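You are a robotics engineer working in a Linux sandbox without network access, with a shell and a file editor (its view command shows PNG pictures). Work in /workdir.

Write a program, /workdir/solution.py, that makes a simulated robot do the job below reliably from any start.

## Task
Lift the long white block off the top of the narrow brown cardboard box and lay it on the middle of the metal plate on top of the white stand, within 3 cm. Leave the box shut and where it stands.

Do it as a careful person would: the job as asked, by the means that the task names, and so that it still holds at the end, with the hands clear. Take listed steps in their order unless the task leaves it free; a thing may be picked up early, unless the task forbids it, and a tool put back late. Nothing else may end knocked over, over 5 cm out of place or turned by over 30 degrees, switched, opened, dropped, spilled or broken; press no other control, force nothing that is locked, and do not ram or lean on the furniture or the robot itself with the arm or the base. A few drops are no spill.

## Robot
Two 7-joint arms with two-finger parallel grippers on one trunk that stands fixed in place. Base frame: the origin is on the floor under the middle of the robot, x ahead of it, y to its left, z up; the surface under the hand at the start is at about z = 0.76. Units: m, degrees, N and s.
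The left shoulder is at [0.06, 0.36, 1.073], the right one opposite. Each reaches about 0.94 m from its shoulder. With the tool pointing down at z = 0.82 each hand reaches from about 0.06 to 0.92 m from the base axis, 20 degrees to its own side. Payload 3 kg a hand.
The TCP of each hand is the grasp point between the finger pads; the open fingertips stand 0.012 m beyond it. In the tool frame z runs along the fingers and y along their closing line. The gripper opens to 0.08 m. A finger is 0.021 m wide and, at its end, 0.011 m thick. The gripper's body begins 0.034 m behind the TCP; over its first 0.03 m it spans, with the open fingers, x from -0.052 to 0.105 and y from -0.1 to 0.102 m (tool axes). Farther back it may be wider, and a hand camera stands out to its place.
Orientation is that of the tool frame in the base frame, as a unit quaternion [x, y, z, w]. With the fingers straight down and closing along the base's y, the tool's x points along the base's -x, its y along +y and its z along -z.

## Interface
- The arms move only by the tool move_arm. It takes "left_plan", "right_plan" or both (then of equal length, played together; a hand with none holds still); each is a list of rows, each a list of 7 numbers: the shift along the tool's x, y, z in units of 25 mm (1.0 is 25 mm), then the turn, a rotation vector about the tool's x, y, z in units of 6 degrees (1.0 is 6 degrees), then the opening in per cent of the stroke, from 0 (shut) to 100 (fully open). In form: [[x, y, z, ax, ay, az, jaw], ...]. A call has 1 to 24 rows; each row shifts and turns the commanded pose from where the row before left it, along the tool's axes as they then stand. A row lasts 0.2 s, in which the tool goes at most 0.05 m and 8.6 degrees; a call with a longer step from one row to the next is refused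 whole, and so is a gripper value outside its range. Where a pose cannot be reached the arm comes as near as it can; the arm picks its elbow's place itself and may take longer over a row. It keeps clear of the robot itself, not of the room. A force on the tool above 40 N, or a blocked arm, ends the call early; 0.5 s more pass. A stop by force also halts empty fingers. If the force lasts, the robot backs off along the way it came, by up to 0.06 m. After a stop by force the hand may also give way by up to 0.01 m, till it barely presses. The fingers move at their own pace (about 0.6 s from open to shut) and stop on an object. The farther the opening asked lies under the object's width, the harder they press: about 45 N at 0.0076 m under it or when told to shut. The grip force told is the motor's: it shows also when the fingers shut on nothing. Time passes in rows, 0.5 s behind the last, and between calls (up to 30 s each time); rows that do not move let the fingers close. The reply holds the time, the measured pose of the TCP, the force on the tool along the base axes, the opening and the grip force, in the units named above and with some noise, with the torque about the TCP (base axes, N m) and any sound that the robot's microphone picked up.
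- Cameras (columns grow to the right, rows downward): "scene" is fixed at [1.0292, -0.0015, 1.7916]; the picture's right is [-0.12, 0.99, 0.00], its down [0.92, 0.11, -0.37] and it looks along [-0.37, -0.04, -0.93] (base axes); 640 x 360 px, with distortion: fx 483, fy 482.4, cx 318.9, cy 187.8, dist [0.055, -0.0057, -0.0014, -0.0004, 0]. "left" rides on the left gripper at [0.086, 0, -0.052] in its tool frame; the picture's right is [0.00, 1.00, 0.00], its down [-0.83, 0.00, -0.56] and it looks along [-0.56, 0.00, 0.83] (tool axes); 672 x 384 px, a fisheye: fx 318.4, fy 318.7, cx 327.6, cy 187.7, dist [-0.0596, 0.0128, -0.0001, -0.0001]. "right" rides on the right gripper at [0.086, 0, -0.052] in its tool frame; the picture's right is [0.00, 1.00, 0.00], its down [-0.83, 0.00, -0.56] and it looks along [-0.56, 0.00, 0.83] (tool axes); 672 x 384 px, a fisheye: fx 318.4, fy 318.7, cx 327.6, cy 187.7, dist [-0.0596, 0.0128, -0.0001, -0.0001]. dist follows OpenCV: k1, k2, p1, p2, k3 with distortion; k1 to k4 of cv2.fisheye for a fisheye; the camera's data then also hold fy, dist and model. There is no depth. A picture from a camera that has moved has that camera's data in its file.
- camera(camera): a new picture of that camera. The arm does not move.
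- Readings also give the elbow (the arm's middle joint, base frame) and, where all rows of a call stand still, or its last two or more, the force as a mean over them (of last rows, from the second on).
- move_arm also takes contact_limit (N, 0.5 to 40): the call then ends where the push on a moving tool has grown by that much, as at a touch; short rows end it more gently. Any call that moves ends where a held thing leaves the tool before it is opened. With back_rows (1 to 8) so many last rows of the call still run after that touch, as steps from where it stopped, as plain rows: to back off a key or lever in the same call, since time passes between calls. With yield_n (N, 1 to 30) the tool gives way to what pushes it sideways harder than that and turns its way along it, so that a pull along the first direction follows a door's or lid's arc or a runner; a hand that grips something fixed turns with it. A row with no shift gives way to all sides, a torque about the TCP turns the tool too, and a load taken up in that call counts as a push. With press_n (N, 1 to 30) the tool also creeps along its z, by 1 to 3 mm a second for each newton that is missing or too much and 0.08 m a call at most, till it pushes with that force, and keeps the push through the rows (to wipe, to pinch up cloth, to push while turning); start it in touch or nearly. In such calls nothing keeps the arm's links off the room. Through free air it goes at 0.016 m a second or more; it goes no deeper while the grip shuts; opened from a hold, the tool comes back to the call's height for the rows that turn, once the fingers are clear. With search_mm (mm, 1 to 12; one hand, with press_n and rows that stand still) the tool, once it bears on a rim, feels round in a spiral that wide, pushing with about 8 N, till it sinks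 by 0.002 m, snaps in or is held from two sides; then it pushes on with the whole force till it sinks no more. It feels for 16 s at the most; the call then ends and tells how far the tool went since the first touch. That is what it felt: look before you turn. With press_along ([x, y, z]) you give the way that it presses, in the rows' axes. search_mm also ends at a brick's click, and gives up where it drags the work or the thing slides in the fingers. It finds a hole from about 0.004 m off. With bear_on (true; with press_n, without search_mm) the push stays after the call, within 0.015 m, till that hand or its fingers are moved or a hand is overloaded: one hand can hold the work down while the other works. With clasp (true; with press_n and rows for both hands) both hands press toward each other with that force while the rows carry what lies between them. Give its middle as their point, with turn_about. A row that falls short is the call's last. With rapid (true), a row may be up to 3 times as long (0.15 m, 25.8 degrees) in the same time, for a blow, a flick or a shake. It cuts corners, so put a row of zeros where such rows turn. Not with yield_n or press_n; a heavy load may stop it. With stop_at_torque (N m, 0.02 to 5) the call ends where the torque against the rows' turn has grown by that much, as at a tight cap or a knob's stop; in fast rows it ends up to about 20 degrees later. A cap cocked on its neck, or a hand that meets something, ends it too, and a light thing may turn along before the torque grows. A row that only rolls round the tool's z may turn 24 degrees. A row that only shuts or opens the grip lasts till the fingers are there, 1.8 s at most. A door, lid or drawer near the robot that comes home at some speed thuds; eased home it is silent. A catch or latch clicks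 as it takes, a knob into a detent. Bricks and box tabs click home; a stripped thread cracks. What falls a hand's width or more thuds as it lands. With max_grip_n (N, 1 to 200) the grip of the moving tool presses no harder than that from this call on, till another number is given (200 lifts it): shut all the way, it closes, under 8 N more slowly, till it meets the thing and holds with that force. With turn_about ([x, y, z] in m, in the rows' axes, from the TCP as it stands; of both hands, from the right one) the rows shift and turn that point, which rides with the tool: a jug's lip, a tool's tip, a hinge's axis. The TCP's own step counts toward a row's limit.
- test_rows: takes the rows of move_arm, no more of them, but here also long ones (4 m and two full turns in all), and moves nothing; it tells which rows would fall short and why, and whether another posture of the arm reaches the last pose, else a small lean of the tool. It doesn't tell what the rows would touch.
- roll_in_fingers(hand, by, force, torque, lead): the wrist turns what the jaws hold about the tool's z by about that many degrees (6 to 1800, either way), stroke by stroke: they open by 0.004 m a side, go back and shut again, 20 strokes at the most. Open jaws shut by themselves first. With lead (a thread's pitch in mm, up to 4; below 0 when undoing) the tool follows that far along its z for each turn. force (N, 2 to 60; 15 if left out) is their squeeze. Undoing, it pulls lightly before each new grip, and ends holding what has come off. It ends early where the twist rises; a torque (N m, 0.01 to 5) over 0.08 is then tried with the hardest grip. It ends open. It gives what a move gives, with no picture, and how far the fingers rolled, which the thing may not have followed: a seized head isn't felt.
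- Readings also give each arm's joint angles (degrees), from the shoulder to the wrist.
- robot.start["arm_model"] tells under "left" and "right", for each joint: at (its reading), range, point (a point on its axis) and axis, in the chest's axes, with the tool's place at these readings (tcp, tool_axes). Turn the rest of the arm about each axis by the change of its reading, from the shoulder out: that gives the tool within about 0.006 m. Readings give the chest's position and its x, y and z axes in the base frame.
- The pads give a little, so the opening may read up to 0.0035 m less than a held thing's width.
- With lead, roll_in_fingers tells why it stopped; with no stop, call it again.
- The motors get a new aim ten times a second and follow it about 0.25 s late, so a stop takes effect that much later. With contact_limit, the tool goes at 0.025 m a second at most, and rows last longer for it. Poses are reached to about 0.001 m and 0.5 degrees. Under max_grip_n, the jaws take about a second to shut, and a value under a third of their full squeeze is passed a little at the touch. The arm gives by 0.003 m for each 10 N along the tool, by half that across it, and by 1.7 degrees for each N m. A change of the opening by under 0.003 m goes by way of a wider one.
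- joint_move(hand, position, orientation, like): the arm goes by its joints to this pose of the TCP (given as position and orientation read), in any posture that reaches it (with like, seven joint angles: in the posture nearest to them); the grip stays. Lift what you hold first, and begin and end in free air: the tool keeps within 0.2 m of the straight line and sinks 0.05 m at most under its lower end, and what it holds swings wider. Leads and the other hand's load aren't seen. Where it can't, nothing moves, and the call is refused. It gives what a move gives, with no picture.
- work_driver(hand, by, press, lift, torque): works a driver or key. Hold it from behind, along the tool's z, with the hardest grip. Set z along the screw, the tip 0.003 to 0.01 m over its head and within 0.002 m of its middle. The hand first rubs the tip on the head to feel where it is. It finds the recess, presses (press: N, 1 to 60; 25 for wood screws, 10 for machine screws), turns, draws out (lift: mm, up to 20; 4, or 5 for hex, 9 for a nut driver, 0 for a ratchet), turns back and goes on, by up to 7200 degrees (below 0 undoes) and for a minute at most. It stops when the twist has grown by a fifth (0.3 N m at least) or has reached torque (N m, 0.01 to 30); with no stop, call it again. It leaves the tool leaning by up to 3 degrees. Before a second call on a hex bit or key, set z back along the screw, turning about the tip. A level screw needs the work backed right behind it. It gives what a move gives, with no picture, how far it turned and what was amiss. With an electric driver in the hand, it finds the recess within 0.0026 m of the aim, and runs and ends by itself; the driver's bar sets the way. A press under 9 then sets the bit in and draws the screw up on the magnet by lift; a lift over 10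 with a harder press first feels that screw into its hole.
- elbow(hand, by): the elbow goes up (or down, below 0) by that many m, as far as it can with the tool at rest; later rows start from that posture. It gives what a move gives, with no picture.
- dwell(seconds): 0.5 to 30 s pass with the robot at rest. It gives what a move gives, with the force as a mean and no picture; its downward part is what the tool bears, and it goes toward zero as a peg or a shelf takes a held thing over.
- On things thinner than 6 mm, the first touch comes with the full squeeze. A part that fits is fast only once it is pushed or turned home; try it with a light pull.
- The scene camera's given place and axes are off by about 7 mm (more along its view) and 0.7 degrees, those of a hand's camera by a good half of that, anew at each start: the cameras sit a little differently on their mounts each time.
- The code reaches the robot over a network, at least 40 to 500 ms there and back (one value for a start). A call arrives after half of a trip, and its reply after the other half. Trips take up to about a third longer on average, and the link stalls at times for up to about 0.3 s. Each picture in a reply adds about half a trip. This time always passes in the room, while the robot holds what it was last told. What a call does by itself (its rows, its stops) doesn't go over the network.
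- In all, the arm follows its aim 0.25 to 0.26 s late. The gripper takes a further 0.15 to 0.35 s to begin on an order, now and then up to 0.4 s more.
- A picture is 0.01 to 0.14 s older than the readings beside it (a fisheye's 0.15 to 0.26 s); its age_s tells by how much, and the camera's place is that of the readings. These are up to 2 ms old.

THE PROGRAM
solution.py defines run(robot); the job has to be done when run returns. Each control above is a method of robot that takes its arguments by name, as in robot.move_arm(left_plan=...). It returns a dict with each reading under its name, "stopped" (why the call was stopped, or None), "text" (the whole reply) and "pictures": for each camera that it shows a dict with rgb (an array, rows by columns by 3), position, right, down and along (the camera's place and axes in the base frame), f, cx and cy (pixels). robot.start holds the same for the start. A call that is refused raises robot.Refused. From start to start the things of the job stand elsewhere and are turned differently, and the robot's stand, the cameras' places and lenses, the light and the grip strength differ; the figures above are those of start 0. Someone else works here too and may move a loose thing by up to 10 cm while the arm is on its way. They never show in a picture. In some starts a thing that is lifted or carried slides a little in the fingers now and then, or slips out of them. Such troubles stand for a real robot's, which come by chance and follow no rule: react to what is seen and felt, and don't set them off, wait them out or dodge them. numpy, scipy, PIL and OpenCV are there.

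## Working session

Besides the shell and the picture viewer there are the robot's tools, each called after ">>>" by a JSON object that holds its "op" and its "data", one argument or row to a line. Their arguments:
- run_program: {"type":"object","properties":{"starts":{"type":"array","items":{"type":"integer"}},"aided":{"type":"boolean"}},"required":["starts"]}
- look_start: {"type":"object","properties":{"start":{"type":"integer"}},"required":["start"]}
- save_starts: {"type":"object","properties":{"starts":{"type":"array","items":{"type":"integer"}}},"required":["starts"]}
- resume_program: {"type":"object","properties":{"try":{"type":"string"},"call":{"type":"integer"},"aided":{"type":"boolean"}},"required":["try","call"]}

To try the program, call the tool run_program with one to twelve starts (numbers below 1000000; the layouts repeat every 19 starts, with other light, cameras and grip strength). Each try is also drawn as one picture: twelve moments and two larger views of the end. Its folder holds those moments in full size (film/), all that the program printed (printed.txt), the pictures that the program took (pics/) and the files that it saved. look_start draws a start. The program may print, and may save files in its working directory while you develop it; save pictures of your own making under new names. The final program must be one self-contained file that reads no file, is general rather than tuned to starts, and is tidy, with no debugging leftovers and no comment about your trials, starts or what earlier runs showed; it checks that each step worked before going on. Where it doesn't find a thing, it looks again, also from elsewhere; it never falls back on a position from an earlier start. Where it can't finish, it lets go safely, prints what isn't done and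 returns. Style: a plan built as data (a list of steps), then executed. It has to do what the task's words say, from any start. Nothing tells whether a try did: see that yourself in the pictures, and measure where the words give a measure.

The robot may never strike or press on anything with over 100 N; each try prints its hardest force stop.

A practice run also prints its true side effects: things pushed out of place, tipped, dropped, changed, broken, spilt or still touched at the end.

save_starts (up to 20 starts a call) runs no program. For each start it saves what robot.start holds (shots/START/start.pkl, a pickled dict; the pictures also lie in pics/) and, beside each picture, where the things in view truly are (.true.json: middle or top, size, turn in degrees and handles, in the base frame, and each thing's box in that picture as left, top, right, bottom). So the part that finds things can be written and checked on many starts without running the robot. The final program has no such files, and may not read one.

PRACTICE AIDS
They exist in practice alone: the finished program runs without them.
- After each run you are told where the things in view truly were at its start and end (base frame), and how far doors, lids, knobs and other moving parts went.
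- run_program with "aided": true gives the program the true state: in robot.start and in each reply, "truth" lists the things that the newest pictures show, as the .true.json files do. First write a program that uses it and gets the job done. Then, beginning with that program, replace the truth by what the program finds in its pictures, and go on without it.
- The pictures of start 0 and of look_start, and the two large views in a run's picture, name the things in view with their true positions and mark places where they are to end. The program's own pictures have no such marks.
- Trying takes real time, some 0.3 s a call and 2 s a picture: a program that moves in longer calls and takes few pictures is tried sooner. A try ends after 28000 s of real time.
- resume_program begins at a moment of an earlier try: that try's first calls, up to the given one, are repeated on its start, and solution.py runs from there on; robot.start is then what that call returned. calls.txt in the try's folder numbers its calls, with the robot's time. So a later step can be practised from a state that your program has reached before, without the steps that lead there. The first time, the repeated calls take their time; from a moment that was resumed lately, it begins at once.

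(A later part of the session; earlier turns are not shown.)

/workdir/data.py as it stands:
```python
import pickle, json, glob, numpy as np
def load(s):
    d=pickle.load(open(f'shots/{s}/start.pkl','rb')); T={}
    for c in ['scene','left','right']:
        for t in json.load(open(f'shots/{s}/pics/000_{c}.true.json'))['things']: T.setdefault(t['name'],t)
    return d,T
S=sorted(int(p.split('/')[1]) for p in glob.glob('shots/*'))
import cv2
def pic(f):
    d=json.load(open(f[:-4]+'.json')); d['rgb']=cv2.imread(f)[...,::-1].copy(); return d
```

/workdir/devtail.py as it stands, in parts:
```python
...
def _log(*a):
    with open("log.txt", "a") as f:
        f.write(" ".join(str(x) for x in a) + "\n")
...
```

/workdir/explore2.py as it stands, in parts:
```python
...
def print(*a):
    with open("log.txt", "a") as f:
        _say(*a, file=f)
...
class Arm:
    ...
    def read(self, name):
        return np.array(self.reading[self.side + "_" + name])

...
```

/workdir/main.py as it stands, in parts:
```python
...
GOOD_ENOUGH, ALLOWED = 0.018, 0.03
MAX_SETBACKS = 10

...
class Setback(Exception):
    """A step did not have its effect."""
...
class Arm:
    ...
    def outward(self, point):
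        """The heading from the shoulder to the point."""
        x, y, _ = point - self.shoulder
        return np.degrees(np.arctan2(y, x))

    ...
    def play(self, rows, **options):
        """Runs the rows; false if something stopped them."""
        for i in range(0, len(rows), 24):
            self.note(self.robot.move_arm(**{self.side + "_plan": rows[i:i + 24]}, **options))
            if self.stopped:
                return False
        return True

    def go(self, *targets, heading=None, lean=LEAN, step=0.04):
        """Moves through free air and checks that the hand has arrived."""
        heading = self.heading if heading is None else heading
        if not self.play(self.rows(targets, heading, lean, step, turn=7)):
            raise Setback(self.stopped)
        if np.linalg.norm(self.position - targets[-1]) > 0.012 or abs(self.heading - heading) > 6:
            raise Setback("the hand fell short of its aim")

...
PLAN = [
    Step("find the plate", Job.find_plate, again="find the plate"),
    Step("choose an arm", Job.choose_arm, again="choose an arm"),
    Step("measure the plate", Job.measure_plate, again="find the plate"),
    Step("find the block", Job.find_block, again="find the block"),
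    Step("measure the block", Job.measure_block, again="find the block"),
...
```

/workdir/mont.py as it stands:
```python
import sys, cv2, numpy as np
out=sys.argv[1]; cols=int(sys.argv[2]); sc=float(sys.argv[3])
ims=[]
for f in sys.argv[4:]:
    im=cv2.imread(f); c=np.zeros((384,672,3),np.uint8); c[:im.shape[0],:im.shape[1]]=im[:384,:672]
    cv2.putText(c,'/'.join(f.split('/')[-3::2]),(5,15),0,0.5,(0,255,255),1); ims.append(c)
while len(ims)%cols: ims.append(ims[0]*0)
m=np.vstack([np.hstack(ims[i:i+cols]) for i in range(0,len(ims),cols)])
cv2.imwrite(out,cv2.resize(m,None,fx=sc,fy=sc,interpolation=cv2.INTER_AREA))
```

>>> {"op": "run_program", "data": {
  "starts": [27,28,29,30,31,32,33,34,35,36,37,38],
  "aided": true
}}

```text
start 27: the program ran to its end; ended at 41 s after 28 calls; force stops 0; side effects: none; picture: runs/012_start27/film.png
truly, at the start (base frame, m): white block middle [0.676, 0.085, 0.883]; mounting plate top [0.9, -0.09, 0.928], turned -90.0 degrees; cardboard box lid middle [0.661, 0.105, 0.874], turned to -0.0 degrees (shut 0.0, open 150.0); cardboard box middle [0.657, 0.105, 0.816], turned -93.0 degrees; usb lead middle [0.666, 0.254, 0.764]; yellow sticky flag middle [0.574, -0.368, 0.76], turned 138.0 degrees; yellow sticky flag middle [0.599, -0.119, 0.779], turned 178.0 degrees; black board middle [0.634, -0.126, 0.768], turned -92.0 degrees; small screwdriver middle [0.613, -0.444, 0.767], turned -53.0 degrees; yellow sticky flag middle [0.535, -0.102, 0.777], turned 85.0 degrees; yellow jar lid middle [0.761, -0.544, 0.844], turned -90.0 degrees; driver bit middle [0.679, -0.448, 0.763], turned -88.0 degrees; data plug middle [0.612, 0.406, 0.764], turned 30.0 degrees; flat usb plug middle [0.516, 0.406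, 0.764], turned -5.0 degrees; data lead middle [0.767, 0.193, 0.766]; sticky note pad middle [0.66, -0.489, 0.769], turned -70.0 degrees
truly, at the end (base frame, m): white block middle [0.898, -0.088, 0.936]; mounting plate top [0.9, -0.09, 0.928], turned -90.0 degrees; yellow sticky flag middle [0.599, -0.119, 0.779], turned 178.0 degrees; black board middle [0.634, -0.126, 0.768], turned -92.0 degrees; yellow sticky flag middle [0.535, -0.102, 0.777], turned 85.0 degrees; yellow sticky flag middle [0.574, -0.368, 0.76], turned 138.0 degrees; small screwdriver middle [0.613, -0.444, 0.767], turned -53.0 degrees; driver bit middle [0.679, -0.448, 0.763], turned -88.0 degrees; cardboard box lid middle [0.661, 0.105, 0.874], turned to -0.0 degrees (shut 0.0, open 150.0); flat usb plug middle [0.516, 0.406, 0.764], turned -5.0 degrees; yellow jar lid middle [0.761, -0.544, 0.844], turned -90.0 degrees
truly, parts that move: cardboard box lid turns from 0 (shut) to 150 (open) degrees: -0 at the start, -0 to -0 on the way, -0 at the end; self test button slides from 0 (shut) to 2 (open) mm: -0 at the start, -0 to -0 on the way, -0 at the end; home button slides from 0 (shut) to 2 (open) mm: -0 at the start, -0 to -0 on the way, -0 at the end; clear button slides from 0 (shut) to 2 (open) mm: -0 at the start, -0 to -0 on the way, -0 at the end; control box power switch turns from -9 (shut) to 9 (open) degrees: 9 at the start, 9 to 9 on the way, 9 at the end
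The block lies 0.1 cm from the plate's middle.
Done.

start 28: the program ran to its end; ended at 41 s after 28 calls; force stops 0; side effects: none; picture: runs/012_start28/film.png
truly, at the start (base frame, m): white block middle [0.679, 0.002, 0.883]; mounting plate top [0.9, -0.19, 0.928], turned -90.0 degrees; cardboard box lid middle [0.661, 0.005, 0.874], turned to -0.0 degrees (shut 0.0, open 150.0); yellow sticky flag middle [0.599, -0.219, 0.779], turned 178.0 degrees; black board middle [0.634, -0.227, 0.768], turned -92.0 degrees; yellow sticky flag middle [0.535, -0.202, 0.777], turned 85.0 degrees; control box power switch middle [0.802, -0.237, 0.796], turned to 9.0 degrees (shut -9.0, open 9.0); yellow sticky flag middle [0.574, -0.468, 0.76], turned 138.0 degrees; usb lead middle [0.666, 0.154, 0.764]; data plug middle [0.612, 0.305, 0.764], turned 30.0 degrees; cardboard box middle [0.657, 0.005, 0.816], turned -93.0 degrees; flat usb plug middle [0.516, 0.306, 0.764], turned -5.0 degrees; white stand middle [0.958, -0.195, 0.844], turned -90.0 degrees; small screwdriver middle [0.613, -0.544, 0.767], turned -53.0 degrees; control box middle [0.88, -0.198, 0.798], turned -90.0 degrees; jog button middle [0.68, 0.42, 0.803], slid to -0.0 (shut 0.0, open 0.003)
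truly, at the end (base frame, m): white block middle [0.899, -0.188, 0.936]; mounting plate top [0.9, -0.19, 0.928], turned -90.0 degrees; cardboard box lid middle [0.661, 0.005, 0.874], turned to -0.0 degrees (shut 0.0, open 150.0); yellow sticky flag middle [0.599, -0.219, 0.779], turned 178.0 degrees; black board middle [0.634, -0.227, 0.768], turned -92.0 degrees; yellow sticky flag middle [0.535, -0.202, 0.777], turned 85.0 degrees; control box power switch middle [0.802, -0.237, 0.796], turned to 9.0 degrees (shut -9.0, open 9.0); cardboard box middle [0.657, 0.005, 0.816], turned -93.0 degrees; white stand middle [0.958, -0.195, 0.844], turned -90.0 degrees; control box middle [0.88, -0.198, 0.798], turned -90.0 degrees
truly, parts that move: cardboard box lid turns from 0 (shut) to 150 (open) degrees: -0 at the start, -0 to -0 on the way, -0 at the end; control box power switch turns from -9 (shut) to 9 (open) degrees: 9 at the start, 9 to 9 on the way, 9 at the end; jog button slides from 0 (shut) to 3 (open) mm: -0 at the start, -0 to -0 on the way, -0 at the end; self test button slides from 0 (shut) to 2 (open) mm: -0 at the start, -0 to -0 on the way, -0 at the end; home button slides from 0 (shut) to 2 (open) mm: -0 at the start, -0 to -0 on the way, -0 at the end; clear button slides from 0 (shut) to 2 (open) mm: -0 at the start, -0 to -0 on the way, -0 at the end
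The block lies 0.3 cm from the plate's middle.
Done.

start 29: the program ran to its end; ended at 45 s after 28 calls; force stops 0; side effects: none; picture: runs/012_start29/film.png
truly, at the start (base frame, m): white block middle [0.671, -0.014, 0.883]; mounting plate top [0.9, -0.19, 0.928], turned -90.0 degrees; yellow sticky flag middle [0.535, -0.202, 0.777], turned 85.0 degrees; yellow sticky flag middle [0.599, -0.219, 0.779], turned 178.0 degrees; cardboard box lid middle [0.661, 0.005, 0.874], turned to -0.0 degrees (shut 0.0, open 150.0); black board middle [0.634, -0.227, 0.768], turned -92.0 degrees; usb lead middle [0.666, 0.154, 0.764]; data plug middle [0.612, 0.305, 0.764], turned 30.0 degrees; cardboard box middle [0.657, 0.005, 0.816], turned -93.0 degrees; yellow sticky flag middle [0.574, -0.468, 0.76], turned 138.0 degrees; jog button middle [0.68, 0.42, 0.803], slid to -0.0 (shut 0.0, open 0.003); red stop knob middle [0.742, 0.42, 0.819], slid to 0.0 (shut 0.0, open 0.007); flat usb plug middle [0.516, 0.306, 0.764], turned -5.0 degrees
truly, at the end (base frame, m): white block middle [0.897, -0.191, 0.936]; mounting plate top [0.9, -0.19, 0.928], turned -90.0 degrees; cardboard box lid middle [0.661, 0.005, 0.874], turned to -0.0 degrees (shut 0.0, open 150.0); yellow sticky flag middle [0.599, -0.219, 0.779], turned 178.0 degrees; black board middle [0.634, -0.227, 0.768], turned -92.0 degrees; yellow sticky flag middle [0.535, -0.202, 0.777], turned 85.0 degrees; cardboard box middle [0.657, 0.005, 0.816], turned -93.0 degrees; white stand middle [0.958, -0.195, 0.844], turned -90.0 degrees; control box middle [0.88, -0.198, 0.798], turned -90.0 degrees
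truly, parts that move: cardboard box lid turns from 0 (shut) to 150 (open) degrees: -0 at the start, -0 to -0 on the way, -0 at the end; jog button slides from 0 (shut) to 3 (open) mm: -0 at the start, -0 to -0 on the way, -0 at the end; red stop knob slides from 0 (shut) to 7 (open) mm: 0 at the start, 0 to 0 on the way, 0 at the end; self test button slides from 0 (shut) to 2 (open) mm: -0 at the start, -0 to -0 on the way, -0 at the end; home button slides from 0 (shut) to 2 (open) mm: -0 at the start, -0 to -0 on the way, -0 at the end; clear button slides from 0 (shut) to 2 (open) mm: -0 at the start, -0 to -0 on the way, -0 at the end; control box power switch turns from -9 (shut) to 9 (open) degrees: 9 at the start, 9 to 9 on the way, 9 at the end
The block lies 0.1 cm from the plate's middle.
Done.

start 30: the program ran to its end; ended at 39 s after 28 calls; force stops 0; side effects: none; picture: runs/012_start30/film.png
truly, at the start (base frame, m): white block middle [0.634, 0.188, 0.883]; mounting plate top [0.9, 0.01, 0.928], turned -90.0 degrees; cardboard box lid middle [0.661, 0.205, 0.874], turned to -0.0 degrees (shut 0.0, open 150.0); yellow sticky flag middle [0.574, -0.268, 0.76], turned 138.0 degrees; yellow sticky flag middle [0.599, -0.019, 0.779], turned 178.0 degrees; cardboard box middle [0.657, 0.205, 0.816], turned -93.0 degrees; small screwdriver middle [0.613, -0.344, 0.767], turned -53.0 degrees; yellow sticky flag middle [0.535, -0.002, 0.777], turned 85.0 degrees; black board middle [0.634, -0.026, 0.768], turned -92.0 degrees; flat usb plug middle [0.516, 0.506, 0.764], turned -5.0 degrees; usb lead middle [0.666, 0.354, 0.764]; driver bit middle [0.679, -0.348, 0.763], turned -88.0 degrees
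truly, at the end (base frame, m): white block middle [0.896, 0.01, 0.936]; mounting plate top [0.9, 0.01, 0.928], turned -90.0 degrees; yellow jar lid middle [0.761, -0.444, 0.844], turned -90.0 degrees; yellow sticky flag middle [0.574, -0.268, 0.76], turned 138.0 degrees; small screwdriver middle [0.613, -0.344, 0.767], turned -53.0 degrees; driver bit middle [0.679, -0.348, 0.763], turned -88.0 degrees; sticky note pad middle [0.66, -0.389, 0.769], turned -70.0 degrees; yellow pencil middle [0.714, -0.376, 0.764], turned -92.0 degrees; washer jar middle [0.761, -0.444, 0.808], turned -90.0 degrees; yellow sticky flag middle [0.599, -0.019, 0.779], turned 178.0 degrees; black board middle [0.634, -0.026, 0.768], turned -92.0 degrees; flat usb plug middle [0.516, 0.506, 0.764], turned -5.0 degrees; yellow sticky flag middle [0.535, -0.002, 0.777], turned 85.0 degrees
truly, parts that move: cardboard box lid turns from 0 (shut) to 150 (open) degrees: -0 at the start, -0 to -0 on the way, -0 at the end; self test button slides from 0 (shut) to 2 (open) mm: -0 at the start, -0 to -0 on the way, -0 at the end; home button slides from 0 (shut) to 2 (open) mm: -0 at the start, -0 to -0 on the way, -0 at the end; clear button slides from 0 (shut) to 2 (open) mm: -0 at the start, -0 to -0 on the way, -0 at the end; control box power switch turns from -9 (shut) to 9 (open) degrees: 9 at the start, 9 to 9 on the way, 9 at the end
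The block lies 0.2 cm from the plate's middle.
Done.

start 31: the program ran to its end; ended at 43 s after 28 calls; force stops 0; side effects: none; picture: runs/012_start31/film.png
truly, at the start (base frame, m): white block middle [0.612, 0.011, 0.883]; mounting plate top [0.9, -0.19, 0.928], turned -90.0 degrees; cardboard box lid middle [0.661, 0.005, 0.874], turned to -0.0 degrees (shut 0.0, open 150.0); yellow sticky flag middle [0.599, -0.219, 0.779], turned 178.0 degrees; black board middle [0.634, -0.227, 0.768], turned -92.0 degrees; yellow sticky flag middle [0.535, -0.202, 0.777], turned 85.0 degrees; cardboard box middle [0.657, 0.005, 0.816], turned -93.0 degrees; usb lead middle [0.666, 0.154, 0.764]
truly, at the end (base frame, m): white block middle [0.897, -0.186, 0.936]; mounting plate top [0.9, -0.19, 0.928], turned -90.0 degrees; cardboard box lid middle [0.661, 0.005, 0.874], turned to -0.0 degrees (shut 0.0, open 150.0); yellow sticky flag middle [0.599, -0.219, 0.779], turned 178.0 degrees; black board middle [0.634, -0.227, 0.768], turned -92.0 degrees; yellow sticky flag middle [0.535, -0.202, 0.777], turned 85.0 degrees; control box power switch middle [0.802, -0.237, 0.796], turned to 9.0 degrees (shut -9.0, open 9.0); cardboard box middle [0.657, 0.005, 0.816], turned -93.0 degrees; white stand middle [0.958, -0.195, 0.844], turned -90.0 degrees; control box middle [0.88, -0.198, 0.798], turned -90.0 degrees
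truly, parts that move: cardboard box lid turns from 0 (shut) to 150 (open) degrees: -0 at the start, -0 to -0 on the way, -0 at the end; self test button slides from 0 (shut) to 2 (open) mm: -0 at the start, -0 to -0 on the way, -0 at the end; home button slides from 0 (shut) to 2 (open) mm: -0 at the start, -0 to -0 on the way, -0 at the end; clear button slides from 0 (shut) to 2 (open) mm: -0 at the start, -0 to -0 on the way, -0 at the end; control box power switch turns from -9 (shut) to 9 (open) degrees: 9 at the start, 9 to 9 on the way, 9 at the end
The block lies 0.1 cm from the plate's middle.
Done.

start 32: the program ran to its end; ended at 48 s after 28 calls; force stops 0; side effects: none; picture: runs/012_start32/film.png
truly, at the start (base frame, m): white block middle [0.649, 0.174, 0.883]; mounting plate top [0.9, -0.04, 0.928], turned -90.0 degrees; cardboard box lid middle [0.661, 0.155, 0.874], turned to -0.0 degrees (shut 0.0, open 150.0); yellow sticky flag middle [0.599, -0.069, 0.779], turned 178.0 degrees; black board middle [0.634, -0.077, 0.768], turned -92.0 degrees; cardboard box middle [0.657, 0.155, 0.816], turned -93.0 degrees; yellow sticky flag middle [0.535, -0.052, 0.777], turned 85.0 degrees; usb lead middle [0.666, 0.304, 0.764]; data plug middle [0.612, 0.455, 0.764], turned 30.0 degrees; flat usb plug middle [0.516, 0.456, 0.764], turned -5.0 degrees; yellow sticky flag middle [0.574, -0.318, 0.76], turned 138.0 degrees; data lead middle [0.767, 0.242, 0.766]; white stand middle [0.958, -0.045, 0.844], turned -90.0 degrees; small screwdriver middle [0.613, -0.394, 0.767], turned -53.0 degrees; control box middle [0.88, -0.048, 0.798], turned -90.0 degrees
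truly, at the end (base frame, m): white block middle [0.895, -0.041, 0.936]; mounting plate top [0.9, -0.04, 0.928], turned -90.0 degrees; yellow sticky flag middle [0.574, -0.318, 0.76], turned 138.0 degrees; small screwdriver middle [0.613, -0.394, 0.767], turned -53.0 degrees; yellow sticky flag middle [0.599, -0.069, 0.779], turned 178.0 degrees; black board middle [0.634, -0.077, 0.768], turned -92.0 degrees; yellow jar lid middle [0.761, -0.494, 0.844], turned -90.0 degrees; driver bit middle [0.679, -0.399, 0.763], turned -88.0 degrees; yellow sticky flag middle [0.535, -0.052, 0.777], turned 85.0 degrees; sticky note pad middle [0.66, -0.439, 0.769], turned -70.0 degrees; yellow pencil middle [0.713, -0.426, 0.764], turned -92.0 degrees; flat usb plug middle [0.516, 0.456, 0.764], turned -5.0 degrees
truly, parts that move: cardboard box lid turns from 0 (shut) to 150 (open) degrees: -0 at the start, -0 to -0 on the way, -0 at the end; self test button slides from 0 (shut) to 2 (open) mm: -0 at the start, -0 to -0 on the way, -0 at the end; home button slides from 0 (shut) to 2 (open) mm: -0 at the start, -0 to -0 on the way, -0 at the end; clear button slides from 0 (shut) to 2 (open) mm: -0 at the start, -0 to -0 on the way, -0 at the end; control box power switch turns from -9 (shut) to 9 (open) degrees: 9 at the start, 9 to 9 on the way, 9 at the end
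The block lies 0.2 cm from the plate's middle.
Done.

start 33: the program ran to its end; ended at 57 s after 28 calls; force stops 0; side effects: none; picture: runs/012_start33/film.png
truly, at the start (base frame, m): white block middle [0.662, 0.08, 0.883]; mounting plate top [0.95, -0.14, 0.928], turned -90.0 degrees; cardboard box lid middle [0.711, 0.055, 0.874], turned to -0.0 degrees (shut 0.0, open 150.0); yellow sticky flag middle [0.585, -0.152, 0.777], turned 85.0 degrees; flat usb plug middle [0.566, 0.356, 0.764], turned -5.0 degrees; yellow sticky flag middle [0.649, -0.169, 0.779], turned 178.0 degrees; cardboard box middle [0.707, 0.055, 0.816], turned -93.0 degrees; black board middle [0.684, -0.176, 0.768], turned -92.0 degrees; data plug middle [0.662, 0.356, 0.764], turned 30.0 degrees; usb lead middle [0.716, 0.204, 0.764]
truly, at the end (base frame, m): white block middle [0.946, -0.141, 0.936]; mounting plate top [0.95, -0.14, 0.928], turned -90.0 degrees; yellow sticky flag middle [0.649, -0.169, 0.779], turned 178.0 degrees; yellow sticky flag middle [0.585, -0.152, 0.777], turned 85.0 degrees; black board middle [0.684, -0.176, 0.768], turned -92.0 degrees; cardboard box lid middle [0.711, 0.055, 0.874], turned to -0.0 degrees (shut 0.0, open 150.0); yellow sticky flag middle [0.624, -0.418, 0.76], turned 138.0 degrees
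truly, parts that move: cardboard box lid turns from 0 (shut) to 150 (open) degrees: -0 at the start, -0 to -0 on the way, -0 at the end; self test button slides from 0 (shut) to 2 (open) mm: -0 at the start, -0 to -0 on the way, -0 at the end; home button slides from 0 (shut) to 2 (open) mm: -0 at the start, -0 to -0 on the way, -0 at the end; clear button slides from 0 (shut) to 2 (open) mm: -0 at the start, -0 to -0 on the way, -0 at the end; control box power switch turns from -9 (shut) to 9 (open) degrees: 9 at the start, 9 to 9 on the way, 9 at the end
The block lies 0.2 cm from the plate's middle.
Done.

start 34: the program ran to its end; ended at 44 s after 28 calls; force stops 0; side effects: none; picture: runs/012_start34/film.png
truly, at the start (base frame, m): white block middle [0.717, 0.059, 0.883]; mounting plate top [0.95, -0.14, 0.928], turned -90.0 degrees; cardboard box lid middle [0.711, 0.054, 0.874], turned to -0.0 degrees (shut 0.0, open 150.0); cardboard box middle [0.707, 0.055, 0.816], turned -93.0 degrees; flat usb plug middle [0.566, 0.356, 0.764], turned -5.0 degrees; yellow sticky flag middle [0.649, -0.169, 0.779], turned 178.0 degrees; usb lead middle [0.716, 0.204, 0.764]; yellow sticky flag middle [0.585, -0.152, 0.777], turned 85.0 degrees; data plug middle [0.662, 0.355, 0.764], turned 30.0 degrees; black board middle [0.684, -0.177, 0.768], turned -92.0 degrees; yellow sticky flag middle [0.624, -0.418, 0.76], turned 138.0 degrees; data lead middle [0.817, 0.142, 0.766]; jog button middle [0.73, 0.47, 0.803], slid to -0.0 (shut 0.0, open 0.003)
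truly, at the end (base frame, m): white block middle [0.945, -0.14, 0.936]; mounting plate top [0.95, -0.14, 0.928], turned -90.0 degrees; yellow sticky flag middle [0.649, -0.169, 0.779], turned 178.0 degrees; yellow sticky flag middle [0.585, -0.152, 0.777], turned 85.0 degrees; black board middle [0.684, -0.177, 0.768], turned -92.0 degrees; cardboard box lid middle [0.711, 0.055, 0.874], turned to -0.0 degrees (shut 0.0, open 150.0); control box power switch middle [0.852, -0.187, 0.796], turned to 9.0 degrees (shut -9.0, open 9.0); yellow sticky flag middle [0.624, -0.418, 0.76], turned 138.0 degrees
truly, parts that move: cardboard box lid turns from 0 (shut) to 150 (open) degrees: -0 at the start, -0 to -0 on the way, -0 at the end; jog button slides from 0 (shut) to 3 (open) mm: -0 at the start, -0 to -0 on the way, -0 at the end; clear button slides from 0 (shut) to 2 (open) mm: -0 at the start, -0 to -0 on the way, -0 at the end; control box power switch turns from -9 (shut) to 9 (open) degrees: 9 at the start, 9 to 9 on the way, 9 at the end; self test button slides from 0 (shut) to 2 (open) mm: -0 at the start, -0 to -0 on the way, -0 at the end; home button slides from 0 (shut) to 2 (open) mm: -0 at the start, -0 to -0 on the way, -0 at the end
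The block lies 0.1 cm from the plate's middle.
Done.

start 35: the program ran to its end; ended at 60 s after 47 calls; force stops 0; side effects: none; picture: runs/012_start35/film.png
truly, at the start (base frame, m): white block middle [0.712, 0.093, 0.883]; mounting plate top [0.9, -0.09, 0.928], turned -90.0 degrees; cardboard box lid middle [0.661, 0.105, 0.874], turned to -0.0 degrees (shut 0.0, open 150.0); cardboard box middle [0.657, 0.105, 0.816], turned -93.0 degrees; yellow sticky flag middle [0.599, -0.119, 0.779], turned 178.0 degrees; yellow sticky flag middle [0.535, -0.102, 0.777], turned 85.0 degrees; black board middle [0.634, -0.127, 0.768], turned -92.0 degrees; usb lead middle [0.666, 0.254, 0.764]
truly, at the end (base frame, m): white block middle [0.897, -0.088, 0.936]; mounting plate top [0.9, -0.09, 0.928], turned -90.0 degrees; yellow sticky flag middle [0.599, -0.119, 0.779], turned 178.0 degrees; black board middle [0.634, -0.127, 0.768], turned -92.0 degrees; yellow sticky flag middle [0.535, -0.102, 0.777], turned 85.0 degrees; yellow sticky flag middle [0.574, -0.368, 0.76], turned 138.0 degrees; small screwdriver middle [0.613, -0.444, 0.767], turned -53.0 degrees; driver bit middle [0.679, -0.449, 0.763], turned -88.0 degrees; cardboard box lid middle [0.661, 0.105, 0.874], turned to -0.0 degrees (shut 0.0, open 150.0); yellow jar lid middle [0.761, -0.544, 0.844], turned -90.0 degrees; flat usb plug middle [0.516, 0.406, 0.764], turned -5.0 degrees
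truly, parts that move: cardboard box lid turns from 0 (shut) to 150 (open) degrees: -0 at the start, -0 to -0 on the way, -0 at the end; control box power switch turns from -9 (shut) to 9 (open) degrees: 9 at the start, 9 to 9 on the way, 9 at the end; self test button slides from 0 (shut) to 2 (open) mm: -0 at the start, -0 to -0 on the way, -0 at the end; home button slides from 0 (shut) to 2 (open) mm: -0 at the start, -0 to -0 on the way, -0 at the end; clear button slides from 0 (shut) to 2 (open) mm: -0 at the start, -0 to -0 on the way, -0 at the end
Could not lift the block: stopped in row 5 (right hand): the held thing left the tool; the commanded pose is now the measured one.
The block lies 0.1 cm from the plate's middle.
Done.

start 36: the program ran to its end; ended at 42 s after 28 calls; force stops 0; side effects: none; picture: runs/012_start36/film.png
truly, at the start (base frame, m): white block middle [0.683, -0.003, 0.883]; mounting plate top [0.9, -0.19, 0.928], turned -90.0 degrees; yellow sticky flag middle [0.599, -0.219, 0.779], turned 178.0 degrees; yellow sticky flag middle [0.535, -0.202, 0.777], turned 85.0 degrees; black board middle [0.634, -0.226, 0.768], turned -92.0 degrees; cardboard box lid middle [0.661, 0.005, 0.874], turned to -0.0 degrees (shut 0.0, open 150.0); yellow sticky flag middle [0.574, -0.468, 0.76], turned 138.0 degrees; cardboard box middle [0.657, 0.005, 0.816], turned -93.0 degrees
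truly, at the end (base frame, m): white block middle [0.898, -0.19, 0.936]; mounting plate top [0.9, -0.19, 0.928], turned -90.0 degrees; cardboard box lid middle [0.661, 0.005, 0.874], turned to -0.0 degrees (shut 0.0, open 150.0); yellow sticky flag middle [0.599, -0.219, 0.779], turned 178.0 degrees; black board middle [0.634, -0.226, 0.768], turned -92.0 degrees; yellow sticky flag middle [0.535, -0.202, 0.777], turned 85.0 degrees; cardboard box middle [0.657, 0.005, 0.816], turned -93.0 degrees; white stand middle [0.958, -0.195, 0.844], turned -90.0 degrees; control box middle [0.88, -0.198, 0.798], turned -90.0 degrees
truly, parts that move: cardboard box lid turns from 0 (shut) to 150 (open) degrees: -0 at the start, -0 to -0 on the way, -0 at the end; home button slides from 0 (shut) to 2 (open) mm: -0 at the start, -0 to -0 on the way, -0 at the end; clear button slides from 0 (shut) to 2 (open) mm: -0 at the start, -0 to -0 on the way, -0 at the end; control box power switch turns from -9 (shut) to 9 (open) degrees: 9 at the start, 9 to 9 on the way, 9 at the end; self test button slides from 0 (shut) to 2 (open) mm: -0 at the start, -0 to -0 on the way, -0 at the end
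The block lies 0.5 cm from the plate's middle.
Done.

start 37: the program ran to its end; ended at 48 s after 28 calls; force stops 0; side effects: none; picture: runs/012_start37/film.png
truly, at the start (base frame, m): white block middle [0.692, 0.066, 0.883]; mounting plate top [0.9, -0.14, 0.928], turned -90.0 degrees; cardboard box lid middle [0.661, 0.055, 0.874], turned to -0.0 degrees (shut 0.0, open 150.0); cardboard box middle [0.657, 0.055, 0.816], turned -93.0 degrees; usb lead middle [0.666, 0.204, 0.764]; flat usb plug middle [0.516, 0.356, 0.764], turned -5.0 degrees; data plug middle [0.612, 0.356, 0.764], turned 30.0 degrees; yellow sticky flag middle [0.535, -0.152, 0.777], turned 85.0 degrees; yellow sticky flag middle [0.599, -0.169, 0.779], turned 178.0 degrees; data lead middle [0.767, 0.143, 0.766]
truly, at the end (base frame, m): white block middle [0.896, -0.139, 0.936]; mounting plate top [0.9, -0.14, 0.928], turned -90.0 degrees; yellow sticky flag middle [0.599, -0.169, 0.779], turned 178.0 degrees; black board middle [0.634, -0.176, 0.768], turned -92.0 degrees; yellow sticky flag middle [0.535, -0.152, 0.777], turned 85.0 degrees; cardboard box lid middle [0.661, 0.055, 0.874], turned to -0.0 degrees (shut 0.0, open 150.0); yellow sticky flag middle [0.574, -0.418, 0.76], turned 138.0 degrees; white stand middle [0.958, -0.145, 0.844], turned -90.0 degrees; control box middle [0.88, -0.148, 0.798], turned -90.0 degrees
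truly, parts that move: cardboard box lid turns from 0 (shut) to 150 (open) degrees: -0 at the start, -0 to -0 on the way, -0 at the end; self test button slides from 0 (shut) to 2 (open) mm: -0 at the start, -0 to -0 on the way, -0 at the end; home button slides from 0 (shut) to 2 (open) mm: -0 at the start, -0 to -0 on the way, -0 at the end; clear button slides from 0 (shut) to 2 (open) mm: -0 at the start, -0 to -0 on the way, -0 at the end; control box power switch turns from -9 (shut) to 9 (open) degrees: 9 at the start, 9 to 9 on the way, 9 at the end
The block lies 0.0 cm from the plate's middle.
Done.

start 38: the program ran to its end; ended at 41 s after 28 calls; force stops 0; side effects: none; picture: runs/012_start38/film.png
truly, at the start (base frame, m): white block middle [0.705, 0.092, 0.883]; mounting plate top [0.9, -0.09, 0.928], turned -90.0 degrees; cardboard box lid middle [0.661, 0.105, 0.874], turned to -0.0 degrees (shut 0.0, open 150.0); cardboard box middle [0.657, 0.105, 0.816], turned -93.0 degrees; yellow sticky flag middle [0.535, -0.102, 0.777], turned 85.0 degrees; yellow sticky flag middle [0.599, -0.119, 0.779], turned 178.0 degrees; yellow sticky flag middle [0.574, -0.368, 0.76], turned 138.0 degrees
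truly, at the end (base frame, m): white block middle [0.897, -0.092, 0.936]; mounting plate top [0.9, -0.09, 0.928], turned -90.0 degrees; yellow sticky flag middle [0.599, -0.119, 0.779], turned 178.0 degrees; black board middle [0.634, -0.127, 0.768], turned -92.0 degrees; yellow sticky flag middle [0.535, -0.102, 0.777], turned 85.0 degrees; yellow sticky flag middle [0.574, -0.368, 0.76], turned 138.0 degrees; small screwdriver middle [0.613, -0.444, 0.767], turned -53.0 degrees; cardboard box lid middle [0.661, 0.105, 0.874], turned to -0.0 degrees (shut 0.0, open 150.0); driver bit middle [0.679, -0.449, 0.763], turned -88.0 degrees; yellow jar lid middle [0.761, -0.544, 0.844], turned -90.0 degrees; flat usb plug middle [0.516, 0.406, 0.764], turned -5.0 degrees; white stand middle [0.958, -0.095, 0.844], turned -90.0 degrees
truly, parts that move: cardboard box lid turns from 0 (shut) to 150 (open) degrees: -0 at the start, -0 to -0 on the way, -0 at the end; control box power switch turns from -9 (shut) to 9 (open) degrees: 9 at the start, 9 to 9 on the way, 9 at the end; self test button slides from 0 (shut) to 2 (open) mm: -0 at the start, -0 to -0 on the way, -0 at the end; home button slides from 0 (shut) to 2 (open) mm: -0 at the start, -0 to -0 on the way, -0 at the end; clear button slides from 0 (shut) to 2 (open) mm: -0 at the start, -0 to -0 on the way, -0 at the end
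The block lies 0.1 cm from the plate's middle.
Done.
```

```bash
cd /workdir && cat > mk.py <<'EOF'
# builds solution.py = main + logging (+ injected test faults):  mk.py 3:R 4:L 5:C0.5 ...
import sys
from data import load
cases={}
for a in sys.argv[1:]:
    s,c=a.split(':'); cases[tuple(round(x,3) for x in load(int(s))[0]['left_position'])]=c
src=open('main.py').read()+open('devtail.py').read()
if cases: src+='\n_CASES=%r\n'%cases+open('inject.py').read()
open('solution.py','w').write(src)
EOF
cat > inject.py <<'EOF'
def _inject(st):
    state = {"done": False}
    def act(job):
        if state["done"]: return st.action(job)
        state["done"] = True
        here = np.array(job.robot.start["left_position"])
        c = _CASES[min(_CASES, key=lambda k: np.linalg.norm(here - k))]
        T = {t["name"]: t for t in job.robot.start["truth"]}
        arm = job.arm; lid = np.array(T["cardboard box lid"]["centre"]); p = arm.position.copy(); h = arm.heading
        x = float(c[1:] or 0)
        if c[0] in "RL":
            p[1] = lid[1] - 0.035 * (p[0] - lid[0]) + (0.0355 + x / 1000) * (1 if c[0] == "L" else -1)
        elif c[0] in "NF":
            p[0] = lid[0] + (0.098 + x / 1000) * (1 if c[0] == "F" else -1) - job.held[0]
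        else:
            p[:2] += x * (job.plate.middle - p)[:2]; h += x * (arm.outward(job.plate.middle) - h)
        _log("INJECT", c, p)
        arm.go(p, heading=h, step=0.025)
        arm.play([[0, 0, 0, 0, 0, 0, 60]]); arm.play([[0, 0, 0, 0, 0, 0, 0]])
        raise Setback("test release " + c)
    return st._replace(action=act)
PLAN[:] = [_inject(s) if s.name.startswith("carry") else s for s in PLAN]
EOF
sed -i 's/^MAX_SETBACKS = 10/MAX_SETBACKS = 10/' main.py
python3 mk.py 10:R2 4:R6 2:L2 14:L6 3:C0.3 16:C0.5 13:C0.75 && sed -i 's/^MAX_SETBACKS = 10/MAX_SETBACKS = 1/' solution.py && grep -o '"name": "cardboard box lid"[^}]*' shots/3/pics/000_scene.true.json | head -2; python3 -c "
from data import *
print(load(3)[1]['cardboard box lid']); print(load(3)[1]['white block'])"
```

```text
"name": "cardboard box lid", "centre": [0.711, 0.054, 0.874], "handles": [[0.8, 0.05, 0.874]], "moves": "turns", "axis": [-0.05, -1.0, 0.0], "pivot": [0.609, 0.059, 0.874], "now": -0.0, "shut_open": [0.0, 150.0], "box": [331, 128, 376, 205]
{'name': 'cardboard box lid', 'centre': [0.711, 0.054, 0.874], 'handles': [[0.8, 0.05, 0.874]], 'moves': 'turns', 'axis': [-0.05, -1.0, 0.0], 'pivot': [0.609, 0.059, 0.874], 'now': -0.0, 'shut_open': [0.0, 150.0], 'box': [331, 128, 376, 205]}
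{'name': 'white block', 'centre': [0.711, 0.048, 0.883], 'corners': [[0.77, 0.057, 0.883], [0.653, 0.062, 0.883], [0.652, 0.038, 0.883], [0.769, 0.033, 0.883]], 'top_z': 0.891, 'box': [341, 144, 362, 192]}
```

>>> {"op": "run_program", "data": {
  "starts": [10,4,2,14,3,16,13],
  "aided": true
}}

```text
start 10: the program ran to its end; ended at 77 s after 60 calls; force stops 0; side effects: white block was dropped, not set down; picture: runs/013_start10/film.png
truly, at the start (base frame, m): white block middle [0.671, -0.014, 0.883]; mounting plate top [0.9, -0.19, 0.928], turned -90.0 degrees; cardboard box lid middle [0.661, 0.005, 0.874], turned to -0.0 degrees (shut 0.0, open 150.0); cardboard box middle [0.657, 0.005, 0.816], turned -93.0 degrees; usb lead middle [0.666, 0.154, 0.764]; data plug middle [0.612, 0.306, 0.764], turned 30.0 degrees; flat usb plug middle [0.516, 0.306, 0.764], turned -5.0 degrees; data lead middle [0.767, 0.093, 0.766]; jog button middle [0.68, 0.42, 0.803], slid to -0.0 (shut 0.0, open 0.003); red stop knob middle [0.742, 0.42, 0.819], slid to 0.0 (shut 0.0, open 0.007); jog pendant middle [0.71, 0.42, 0.78], turned -90.0 degrees
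truly, at the end (base frame, m): white block middle [0.669, -0.064, 0.785]; mounting plate top [0.9, -0.19, 0.928], turned -90.0 degrees; cardboard box lid middle [0.661, 0.005, 0.874], turned to -0.0 degrees (shut 0.0, open 150.0); yellow sticky flag middle [0.599, -0.219, 0.779], turned 178.0 degrees; black board middle [0.634, -0.227, 0.768], turned -92.0 degrees; yellow sticky flag middle [0.535, -0.202, 0.777], turned 85.0 degrees; control box power switch middle [0.802, -0.236, 0.796], turned to 9.0 degrees (shut -9.0, open 9.0); cardboard box middle [0.657, 0.005, 0.816], turned -93.0 degrees; white stand middle [0.958, -0.195, 0.844], turned -90.0 degrees; control box middle [0.88, -0.198, 0.798], turned -90.0 degrees
truly, parts that move: cardboard box lid turns from 0 (shut) to 150 (open) degrees: -0 at the start, -0 to -0 on the way, -0 at the end; jog button slides from 0 (shut) to 3 (open) mm: -0 at the start, -0 to -0 on the way, -0 at the end; red stop knob slides from 0 (shut) to 7 (open) mm: 0 at the start, 0 to 0 on the way, 0 at the end; control box power switch turns from -9 (shut) to 9 (open) degrees: 9 at the start, 9 to 9 on the way, 9 at the end; self test button slides from 0 (shut) to 2 (open) mm: -0 at the start, -0 to -0 on the way, -0 at the end; home button slides from 0 (shut) to 2 (open) mm: -0 at the start, -0 to -0 on the way, -0 at the end; clear button slides from 0 (shut) to 2 (open) mm: -0 at the start, -0 to -0 on the way, -0 at the end
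Could not carry the block: test release R2.
Could not find the block: the block isn't seen.
Not done: find the block, measure the block, reach the block, grip the block, lift the block, carry the block, lay the block on the plate, check where it lies, withdraw.

start 4: the program ran to its end; ended at 50 s after 33 calls; force stops 0; side effects: white block was dropped, not set down; picture: runs/013_start4/film.png
truly, at the start (base frame, m): white block middle [0.627, -0.016, 0.883]; mounting plate top [0.9, -0.19, 0.928], turned -90.0 degrees; cardboard box lid middle [0.661, 0.005, 0.874], turned to -0.0 degrees (shut 0.0, open 150.0); cardboard box middle [0.657, 0.005, 0.816], turned -93.0 degrees; yellow sticky flag middle [0.599, -0.219, 0.779], turned 178.0 degrees; black board middle [0.634, -0.227, 0.768], turned -92.0 degrees; yellow sticky flag middle [0.535, -0.202, 0.777], turned 85.0 degrees; usb lead middle [0.666, 0.154, 0.764]; flat usb plug middle [0.516, 0.306, 0.764], turned -5.0 degrees; data plug middle [0.612, 0.305, 0.764], turned 30.0 degrees; yellow sticky flag middle [0.574, -0.468, 0.76], turned 138.0 degrees; data lead middle [0.767, 0.092, 0.766]; white stand middle [0.958, -0.195, 0.844], turned -90.0 degrees; control box middle [0.88, -0.198, 0.798], turned -90.0 degrees; small screwdriver middle [0.613, -0.544, 0.767], turned -53.0 degrees
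truly, at the end (base frame, m): white block middle [0.626, -0.095, 0.785]; mounting plate top [0.9, -0.19, 0.928], turned -90.0 degrees; cardboard box lid middle [0.661, 0.004, 0.874], turned to -0.0 degrees (shut 0.0, open 150.0); yellow sticky flag middle [0.599, -0.219, 0.779], turned 178.0 degrees; black board middle [0.634, -0.227, 0.768], turned -92.0 degrees; yellow sticky flag middle [0.535, -0.202, 0.777], turned 85.0 degrees; cardboard box middle [0.657, 0.005, 0.816], turned -93.0 degrees; white stand middle [0.958, -0.195, 0.844], turned -90.0 degrees; control box middle [0.88, -0.198, 0.798], turned -90.0 degrees
truly, parts that move: cardboard box lid turns from 0 (shut) to 150 (open) degrees: -0 at the start, -0 to -0 on the way, -0 at the end; self test button slides from 0 (shut) to 2 (open) mm: -0 at the start, -0 to -0 on the way, -0 at the end; home button slides from 0 (shut) to 2 (open) mm: -0 at the start, -0 to -0 on the way, -0 at the end; clear button slides from 0 (shut) to 2 (open) mm: -0 at the start, -0 to -0 on the way, -0 at the end; control box power switch turns from -9 (shut) to 9 (open) degrees: 9 at the start, 9 to 9 on the way, 9 at the end
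Could not carry the block: test release R6.
Could not reach the block: the hand can't get at the block where it lies.
Not done: reach the block, grip the block, lift the block, carry the block, lay the block on the plate, check where it lies, withdraw.

start 2: the program ran to its end; ended at 71 s after 60 calls; force stops 0; side effects: white block was dropped, not set down; picture: runs/013_start2/film.png
truly, at the start (base frame, m): white block middle [0.618, 0.079, 0.883]; mounting plate top [0.9, -0.14, 0.928], turned -90.0 degrees; cardboard box lid middle [0.661, 0.055, 0.874], turned to -0.0 degrees (shut 0.0, open 150.0); flat usb plug middle [0.516, 0.356, 0.764], turned -5.0 degrees; cardboard box middle [0.657, 0.055, 0.816], turned -93.0 degrees; usb lead middle [0.666, 0.204, 0.764]; data plug middle [0.612, 0.356, 0.764], turned 30.0 degrees; yellow sticky flag middle [0.599, -0.169, 0.779], turned 178.0 degrees; yellow sticky flag middle [0.535, -0.152, 0.777], turned 85.0 degrees
truly, at the end (base frame, m): white block middle [0.614, 0.119, 0.768]; mounting plate top [0.9, -0.14, 0.928], turned -90.0 degrees; yellow sticky flag middle [0.599, -0.169, 0.779], turned 178.0 degrees; black board middle [0.634, -0.176, 0.768], turned -92.0 degrees; yellow sticky flag middle [0.535, -0.152, 0.777], turned 85.0 degrees; cardboard box lid middle [0.661, 0.055, 0.874], turned to -0.0 degrees (shut 0.0, open 150.0); yellow sticky flag middle [0.574, -0.418, 0.76], turned 138.0 degrees; white stand middle [0.958, -0.145, 0.844], turned -90.0 degrees; control box middle [0.88, -0.148, 0.798], turned -90.0 degrees
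truly, parts that move: cardboard box lid turns from 0 (shut) to 150 (open) degrees: -0 at the start, -0 to -0 on the way, -0 at the end; self test button slides from 0 (shut) to 2 (open) mm: -0 at the start, -0 to -0 on the way, -0 at the end; home button slides from 0 (shut) to 2 (open) mm: -0 at the start, -0 to -0 on the way, -0 at the end; clear button slides from 0 (shut) to 2 (open) mm: -0 at the start, -0 to -0 on the way, -0 at the end; control box power switch turns from -9 (shut) to 9 (open) degrees: 9 at the start, 9 to 9 on the way, 9 at the end
Could not carry the block: test release L2.
Could not find the block: the block isn't seen.
Not done: find the block, measure the block, reach the block, grip the block, lift the block, carry the block, lay the block on the plate, check where it lies, withdraw.

start 14: the program ran to its end; ended at 46 s after 33 calls; force stops 0; side effects: white block was dropped, not set down; picture: runs/013_start14/film.png
truly, at the start (base frame, m): white block middle [0.662, 0.08, 0.883]; mounting plate top [0.95, -0.14, 0.928], turned -90.0 degrees; yellow sticky flag middle [0.585, -0.152, 0.777], turned 85.0 degrees; yellow sticky flag middle [0.649, -0.169, 0.779], turned 178.0 degrees; cardboard box lid middle [0.711, 0.055, 0.874], turned to -0.0 degrees (shut 0.0, open 150.0); black board middle [0.684, -0.176, 0.768], turned -92.0 degrees; yellow sticky flag middle [0.624, -0.418, 0.76], turned 138.0 degrees; flat usb plug middle [0.566, 0.356, 0.764], turned -5.0 degrees
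truly, at the end (base frame, m): white block middle [0.664, 0.149, 0.771]; mounting plate top [0.95, -0.14, 0.928], turned -90.0 degrees; yellow sticky flag middle [0.649, -0.169, 0.779], turned 178.0 degrees; yellow sticky flag middle [0.585, -0.152, 0.777], turned 85.0 degrees; black board middle [0.684, -0.176, 0.768], turned -92.0 degrees; cardboard box lid middle [0.711, 0.055, 0.874], turned to -0.0 degrees (shut 0.0, open 150.0); yellow sticky flag middle [0.624, -0.418, 0.76], turned 138.0 degrees
truly, parts that move: cardboard box lid turns from 0 (shut) to 150 (open) degrees: -0 at the start, -0 to -0 on the way, -0 at the end; self test button slides from 0 (shut) to 2 (open) mm: -0 at the start, -0 to -0 on the way, -0 at the end; home button slides from 0 (shut) to 2 (open) mm: -0 at the start, -0 to -0 on the way, -0 at the end; clear button slides from 0 (shut) to 2 (open) mm: -0 at the start, -0 to -0 on the way, -0 at the end; control box power switch turns from -9 (shut) to 9 (open) degrees: 9 at the start, 9 to 9 on the way, 9 at the end; jog button slides from 0 (shut) to 3 (open) mm: -0 at the start, -0 to -0 on the way, -0 at the end
Could not carry the block: test release L6.
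Could not reach the block: the hand can't get at the block where it lies.
Not done: reach the block, grip the block, lift the block, carry the block, lay the block on the plate, check where it lies, withdraw.

start 3: the program ran to its end; ended at 47 s after 36 calls; force stops 0; side effects: white block was dropped, not set down; picture: runs/013_start3/film.png
truly, at the start (base frame, m): white block middle [0.711, 0.048, 0.883]; mounting plate top [0.95, -0.14, 0.928], turned -90.0 degrees; yellow sticky flag middle [0.649, -0.169, 0.779], turned 178.0 degrees; cardboard box lid middle [0.711, 0.054, 0.874], turned to -0.0 degrees (shut 0.0, open 150.0); yellow sticky flag middle [0.585, -0.152, 0.777], turned 85.0 degrees; black board middle [0.684, -0.177, 0.768], turned -92.0 degrees; yellow sticky flag middle [0.624, -0.418, 0.76], turned 138.0 degrees; small screwdriver middle [0.663, -0.494, 0.767], turned -53.0 degrees; flat usb plug middle [0.566, 0.356, 0.764], turned -5.0 degrees; driver bit middle [0.729, -0.499, 0.763], turned -88.0 degrees
truly, at the end (base frame, m): white block middle [0.787, -0.002, 0.785]; mounting plate top [0.95, -0.14, 0.928], turned -90.0 degrees; yellow sticky flag middle [0.649, -0.169, 0.779], turned 178.0 degrees; yellow sticky flag middle [0.585, -0.152, 0.777], turned 85.0 degrees; black board middle [0.684, -0.177, 0.768], turned -92.0 degrees; cardboard box lid middle [0.711, 0.054, 0.874], turned to -0.0 degrees (shut 0.0, open 150.0); yellow sticky flag middle [0.624, -0.418, 0.76], turned 138.0 degrees
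truly, parts that move: cardboard box lid turns from 0 (shut) to 150 (open) degrees: -0 at the start, -0 to -0 on the way, -0 at the end; self test button slides from 0 (shut) to 2 (open) mm: -0 at the start, -0 to -0 on the way, -0 at the end; home button slides from 0 (shut) to 2 (open) mm: -0 at the start, -0 to -0 on the way, -0 at the end; clear button slides from 0 (shut) to 2 (open) mm: -0 at the start, -0 to -0 on the way, -0 at the end; control box power switch turns from -9 (shut) to 9 (open) degrees: 9 at the start, 9 to 9 on the way, 9 at the end
Could not carry the block: test release C0.3.
Could not reach the block: the hand can't get at the block where it lies.
Not done: reach the block, grip the block, lift the block, carry the block, lay the block on the plate, check where it lies, withdraw.

start 16: the program ran to its end; ended at 87 s after 60 calls; force stops 0; side effects: white block was dropped, not set down; picture: runs/013_start16/film.png
truly, at the start (base frame, m): white block middle [0.712, 0.093, 0.883]; mounting plate top [0.9, -0.09, 0.928], turned -90.0 degrees; cardboard box lid middle [0.661, 0.105, 0.874], turned to -0.0 degrees (shut 0.0, open 150.0); cardboard box middle [0.657, 0.105, 0.816], turned -93.0 degrees; usb lead middle [0.666, 0.254, 0.764]; data lead middle [0.767, 0.192, 0.766]; yellow sticky flag middle [0.599, -0.119, 0.779], turned 178.0 degrees; data plug middle [0.612, 0.405, 0.764], turned 30.0 degrees; black board middle [0.634, -0.127, 0.768], turned -92.0 degrees; flat usb plug middle [0.516, 0.406, 0.764], turned -5.0 degrees; yellow sticky flag middle [0.535, -0.102, 0.777], turned 85.0 degrees; yellow sticky flag middle [0.574, -0.368, 0.76], turned 138.0 degrees
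truly, at the end (base frame, m): white block middle [0.689, -0.056, 0.785]; mounting plate top [0.9, -0.09, 0.928], turned -90.0 degrees; yellow sticky flag middle [0.599, -0.119, 0.779], turned 178.0 degrees; black board middle [0.634, -0.127, 0.768], turned -92.0 degrees; yellow sticky flag middle [0.535, -0.102, 0.777], turned 85.0 degrees; yellow sticky flag middle [0.574, -0.368, 0.76], turned 138.0 degrees; small screwdriver middle [0.613, -0.444, 0.767], turned -53.0 degrees; driver bit middle [0.679, -0.449, 0.763], turned -88.0 degrees; cardboard box lid middle [0.661, 0.105, 0.874], turned to -0.0 degrees (shut 0.0, open 150.0); yellow jar lid middle [0.761, -0.544, 0.844], turned -90.0 degrees; flat usb plug middle [0.516, 0.406, 0.764], turned -5.0 degrees
truly, parts that move: cardboard box lid turns from 0 (shut) to 150 (open) degrees: -0 at the start, -0 to -0 on the way, -0 at the end; control box power switch turns from -9 (shut) to 9 (open) degrees: 9 at the start, 9 to 9 on the way, 9 at the end; self test button slides from 0 (shut) to 2 (open) mm: -0 at the start, -0 to -0 on the way, -0 at the end; home button slides from 0 (shut) to 2 (open) mm: -0 at the start, -0 to -0 on the way, -0 at the end; clear button slides from 0 (shut) to 2 (open) mm: -0 at the start, -0 to -0 on the way, -0 at the end
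Could not carry the block: test release C0.5.
Could not find the block: the block isn't seen.
Not done: find the block, measure the block, reach the block, grip the block, lift the block, carry the block, lay the block on the plate, check where it lies, withdraw.

start 13: the program ran to its end; ended at 76 s after 52 calls; force stops 0; side effects: none; picture: runs/013_start13/film.png
truly, at the start (base frame, m): white block middle [0.649, 0.174, 0.883]; mounting plate top [0.9, -0.04, 0.928], turned -90.0 degrees; cardboard box lid middle [0.661, 0.155, 0.874], turned to -0.0 degrees (shut 0.0, open 150.0); yellow sticky flag middle [0.599, -0.069, 0.779], turned 178.0 degrees; yellow sticky flag middle [0.535, -0.052, 0.777], turned 85.0 degrees; black board middle [0.634, -0.077, 0.768], turned -92.0 degrees; flat usb plug middle [0.516, 0.456, 0.764], turned -5.0 degrees; cardboard box middle [0.657, 0.155, 0.816], turned -93.0 degrees; yellow sticky flag middle [0.574, -0.318, 0.76], turned 138.0 degrees; usb lead middle [0.666, 0.304, 0.764]; data plug middle [0.612, 0.455, 0.764], turned 30.0 degrees; small screwdriver middle [0.613, -0.394, 0.767], turned -53.0 degrees
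truly, at the end (base frame, m): white block middle [0.895, -0.039, 0.936]; mounting plate top [0.9, -0.04, 0.928], turned -90.0 degrees; yellow sticky flag middle [0.574, -0.318, 0.76], turned 138.0 degrees; small screwdriver middle [0.613, -0.394, 0.767], turned -53.0 degrees; yellow sticky flag middle [0.599, -0.069, 0.779], turned 178.0 degrees; black board middle [0.634, -0.077, 0.768], turned -92.0 degrees; yellow jar lid middle [0.761, -0.494, 0.844], turned -90.0 degrees; driver bit middle [0.679, -0.399, 0.763], turned -88.0 degrees; yellow sticky flag middle [0.535, -0.052, 0.777], turned 85.0 degrees; sticky note pad middle [0.66, -0.439, 0.769], turned -70.0 degrees; yellow pencil middle [0.713, -0.426, 0.764], turned -92.0 degrees; flat usb plug middle [0.516, 0.456, 0.764], turned -5.0 degrees
truly, parts that move: cardboard box lid turns from 0 (shut) to 150 (open) degrees: -0 at the start, -0 to -0 on the way, -0 at the end; self test button slides from 0 (shut) to 2 (open) mm: -0 at the start, -0 to -0 on the way, -0 at the end; home button slides from 0 (shut) to 2 (open) mm: -0 at the start, -0 to -0 on the way, -0 at the end; clear button slides from 0 (shut) to 2 (open) mm: -0 at the start, -0 to -0 on the way, -0 at the end; control box power switch turns from -9 (shut) to 9 (open) degrees: 9 at the start, 9 to 9 on the way, 9 at the end
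Could not carry the block: test release C0.75.
The block lies 0.2 cm from the plate's middle.
Done.
```

```bash
cd /workdir && fs=""; for s in 10 2 16 14; do f=$(ls runs/013_start$s/pics/*right.png | sed -n '6p'); g=$(ls runs/013_start$s/pics/*scene.png | sed -n '2p'); fs="$fs $g $f"; done; echo $fs; python3 mont.py m.png 2 0.9 $fs
```

```text
runs/013_start10/pics/030_scene.png runs/013_start10/pics/034_right.png runs/013_start2/pics/030_scene.png runs/013_start2/pics/034_right.png runs/013_start16/pics/032_scene.png runs/013_start16/pics/036_right.png runs/013_start14/pics/030_scene.png runs/013_start14/pics/034_right.png
```

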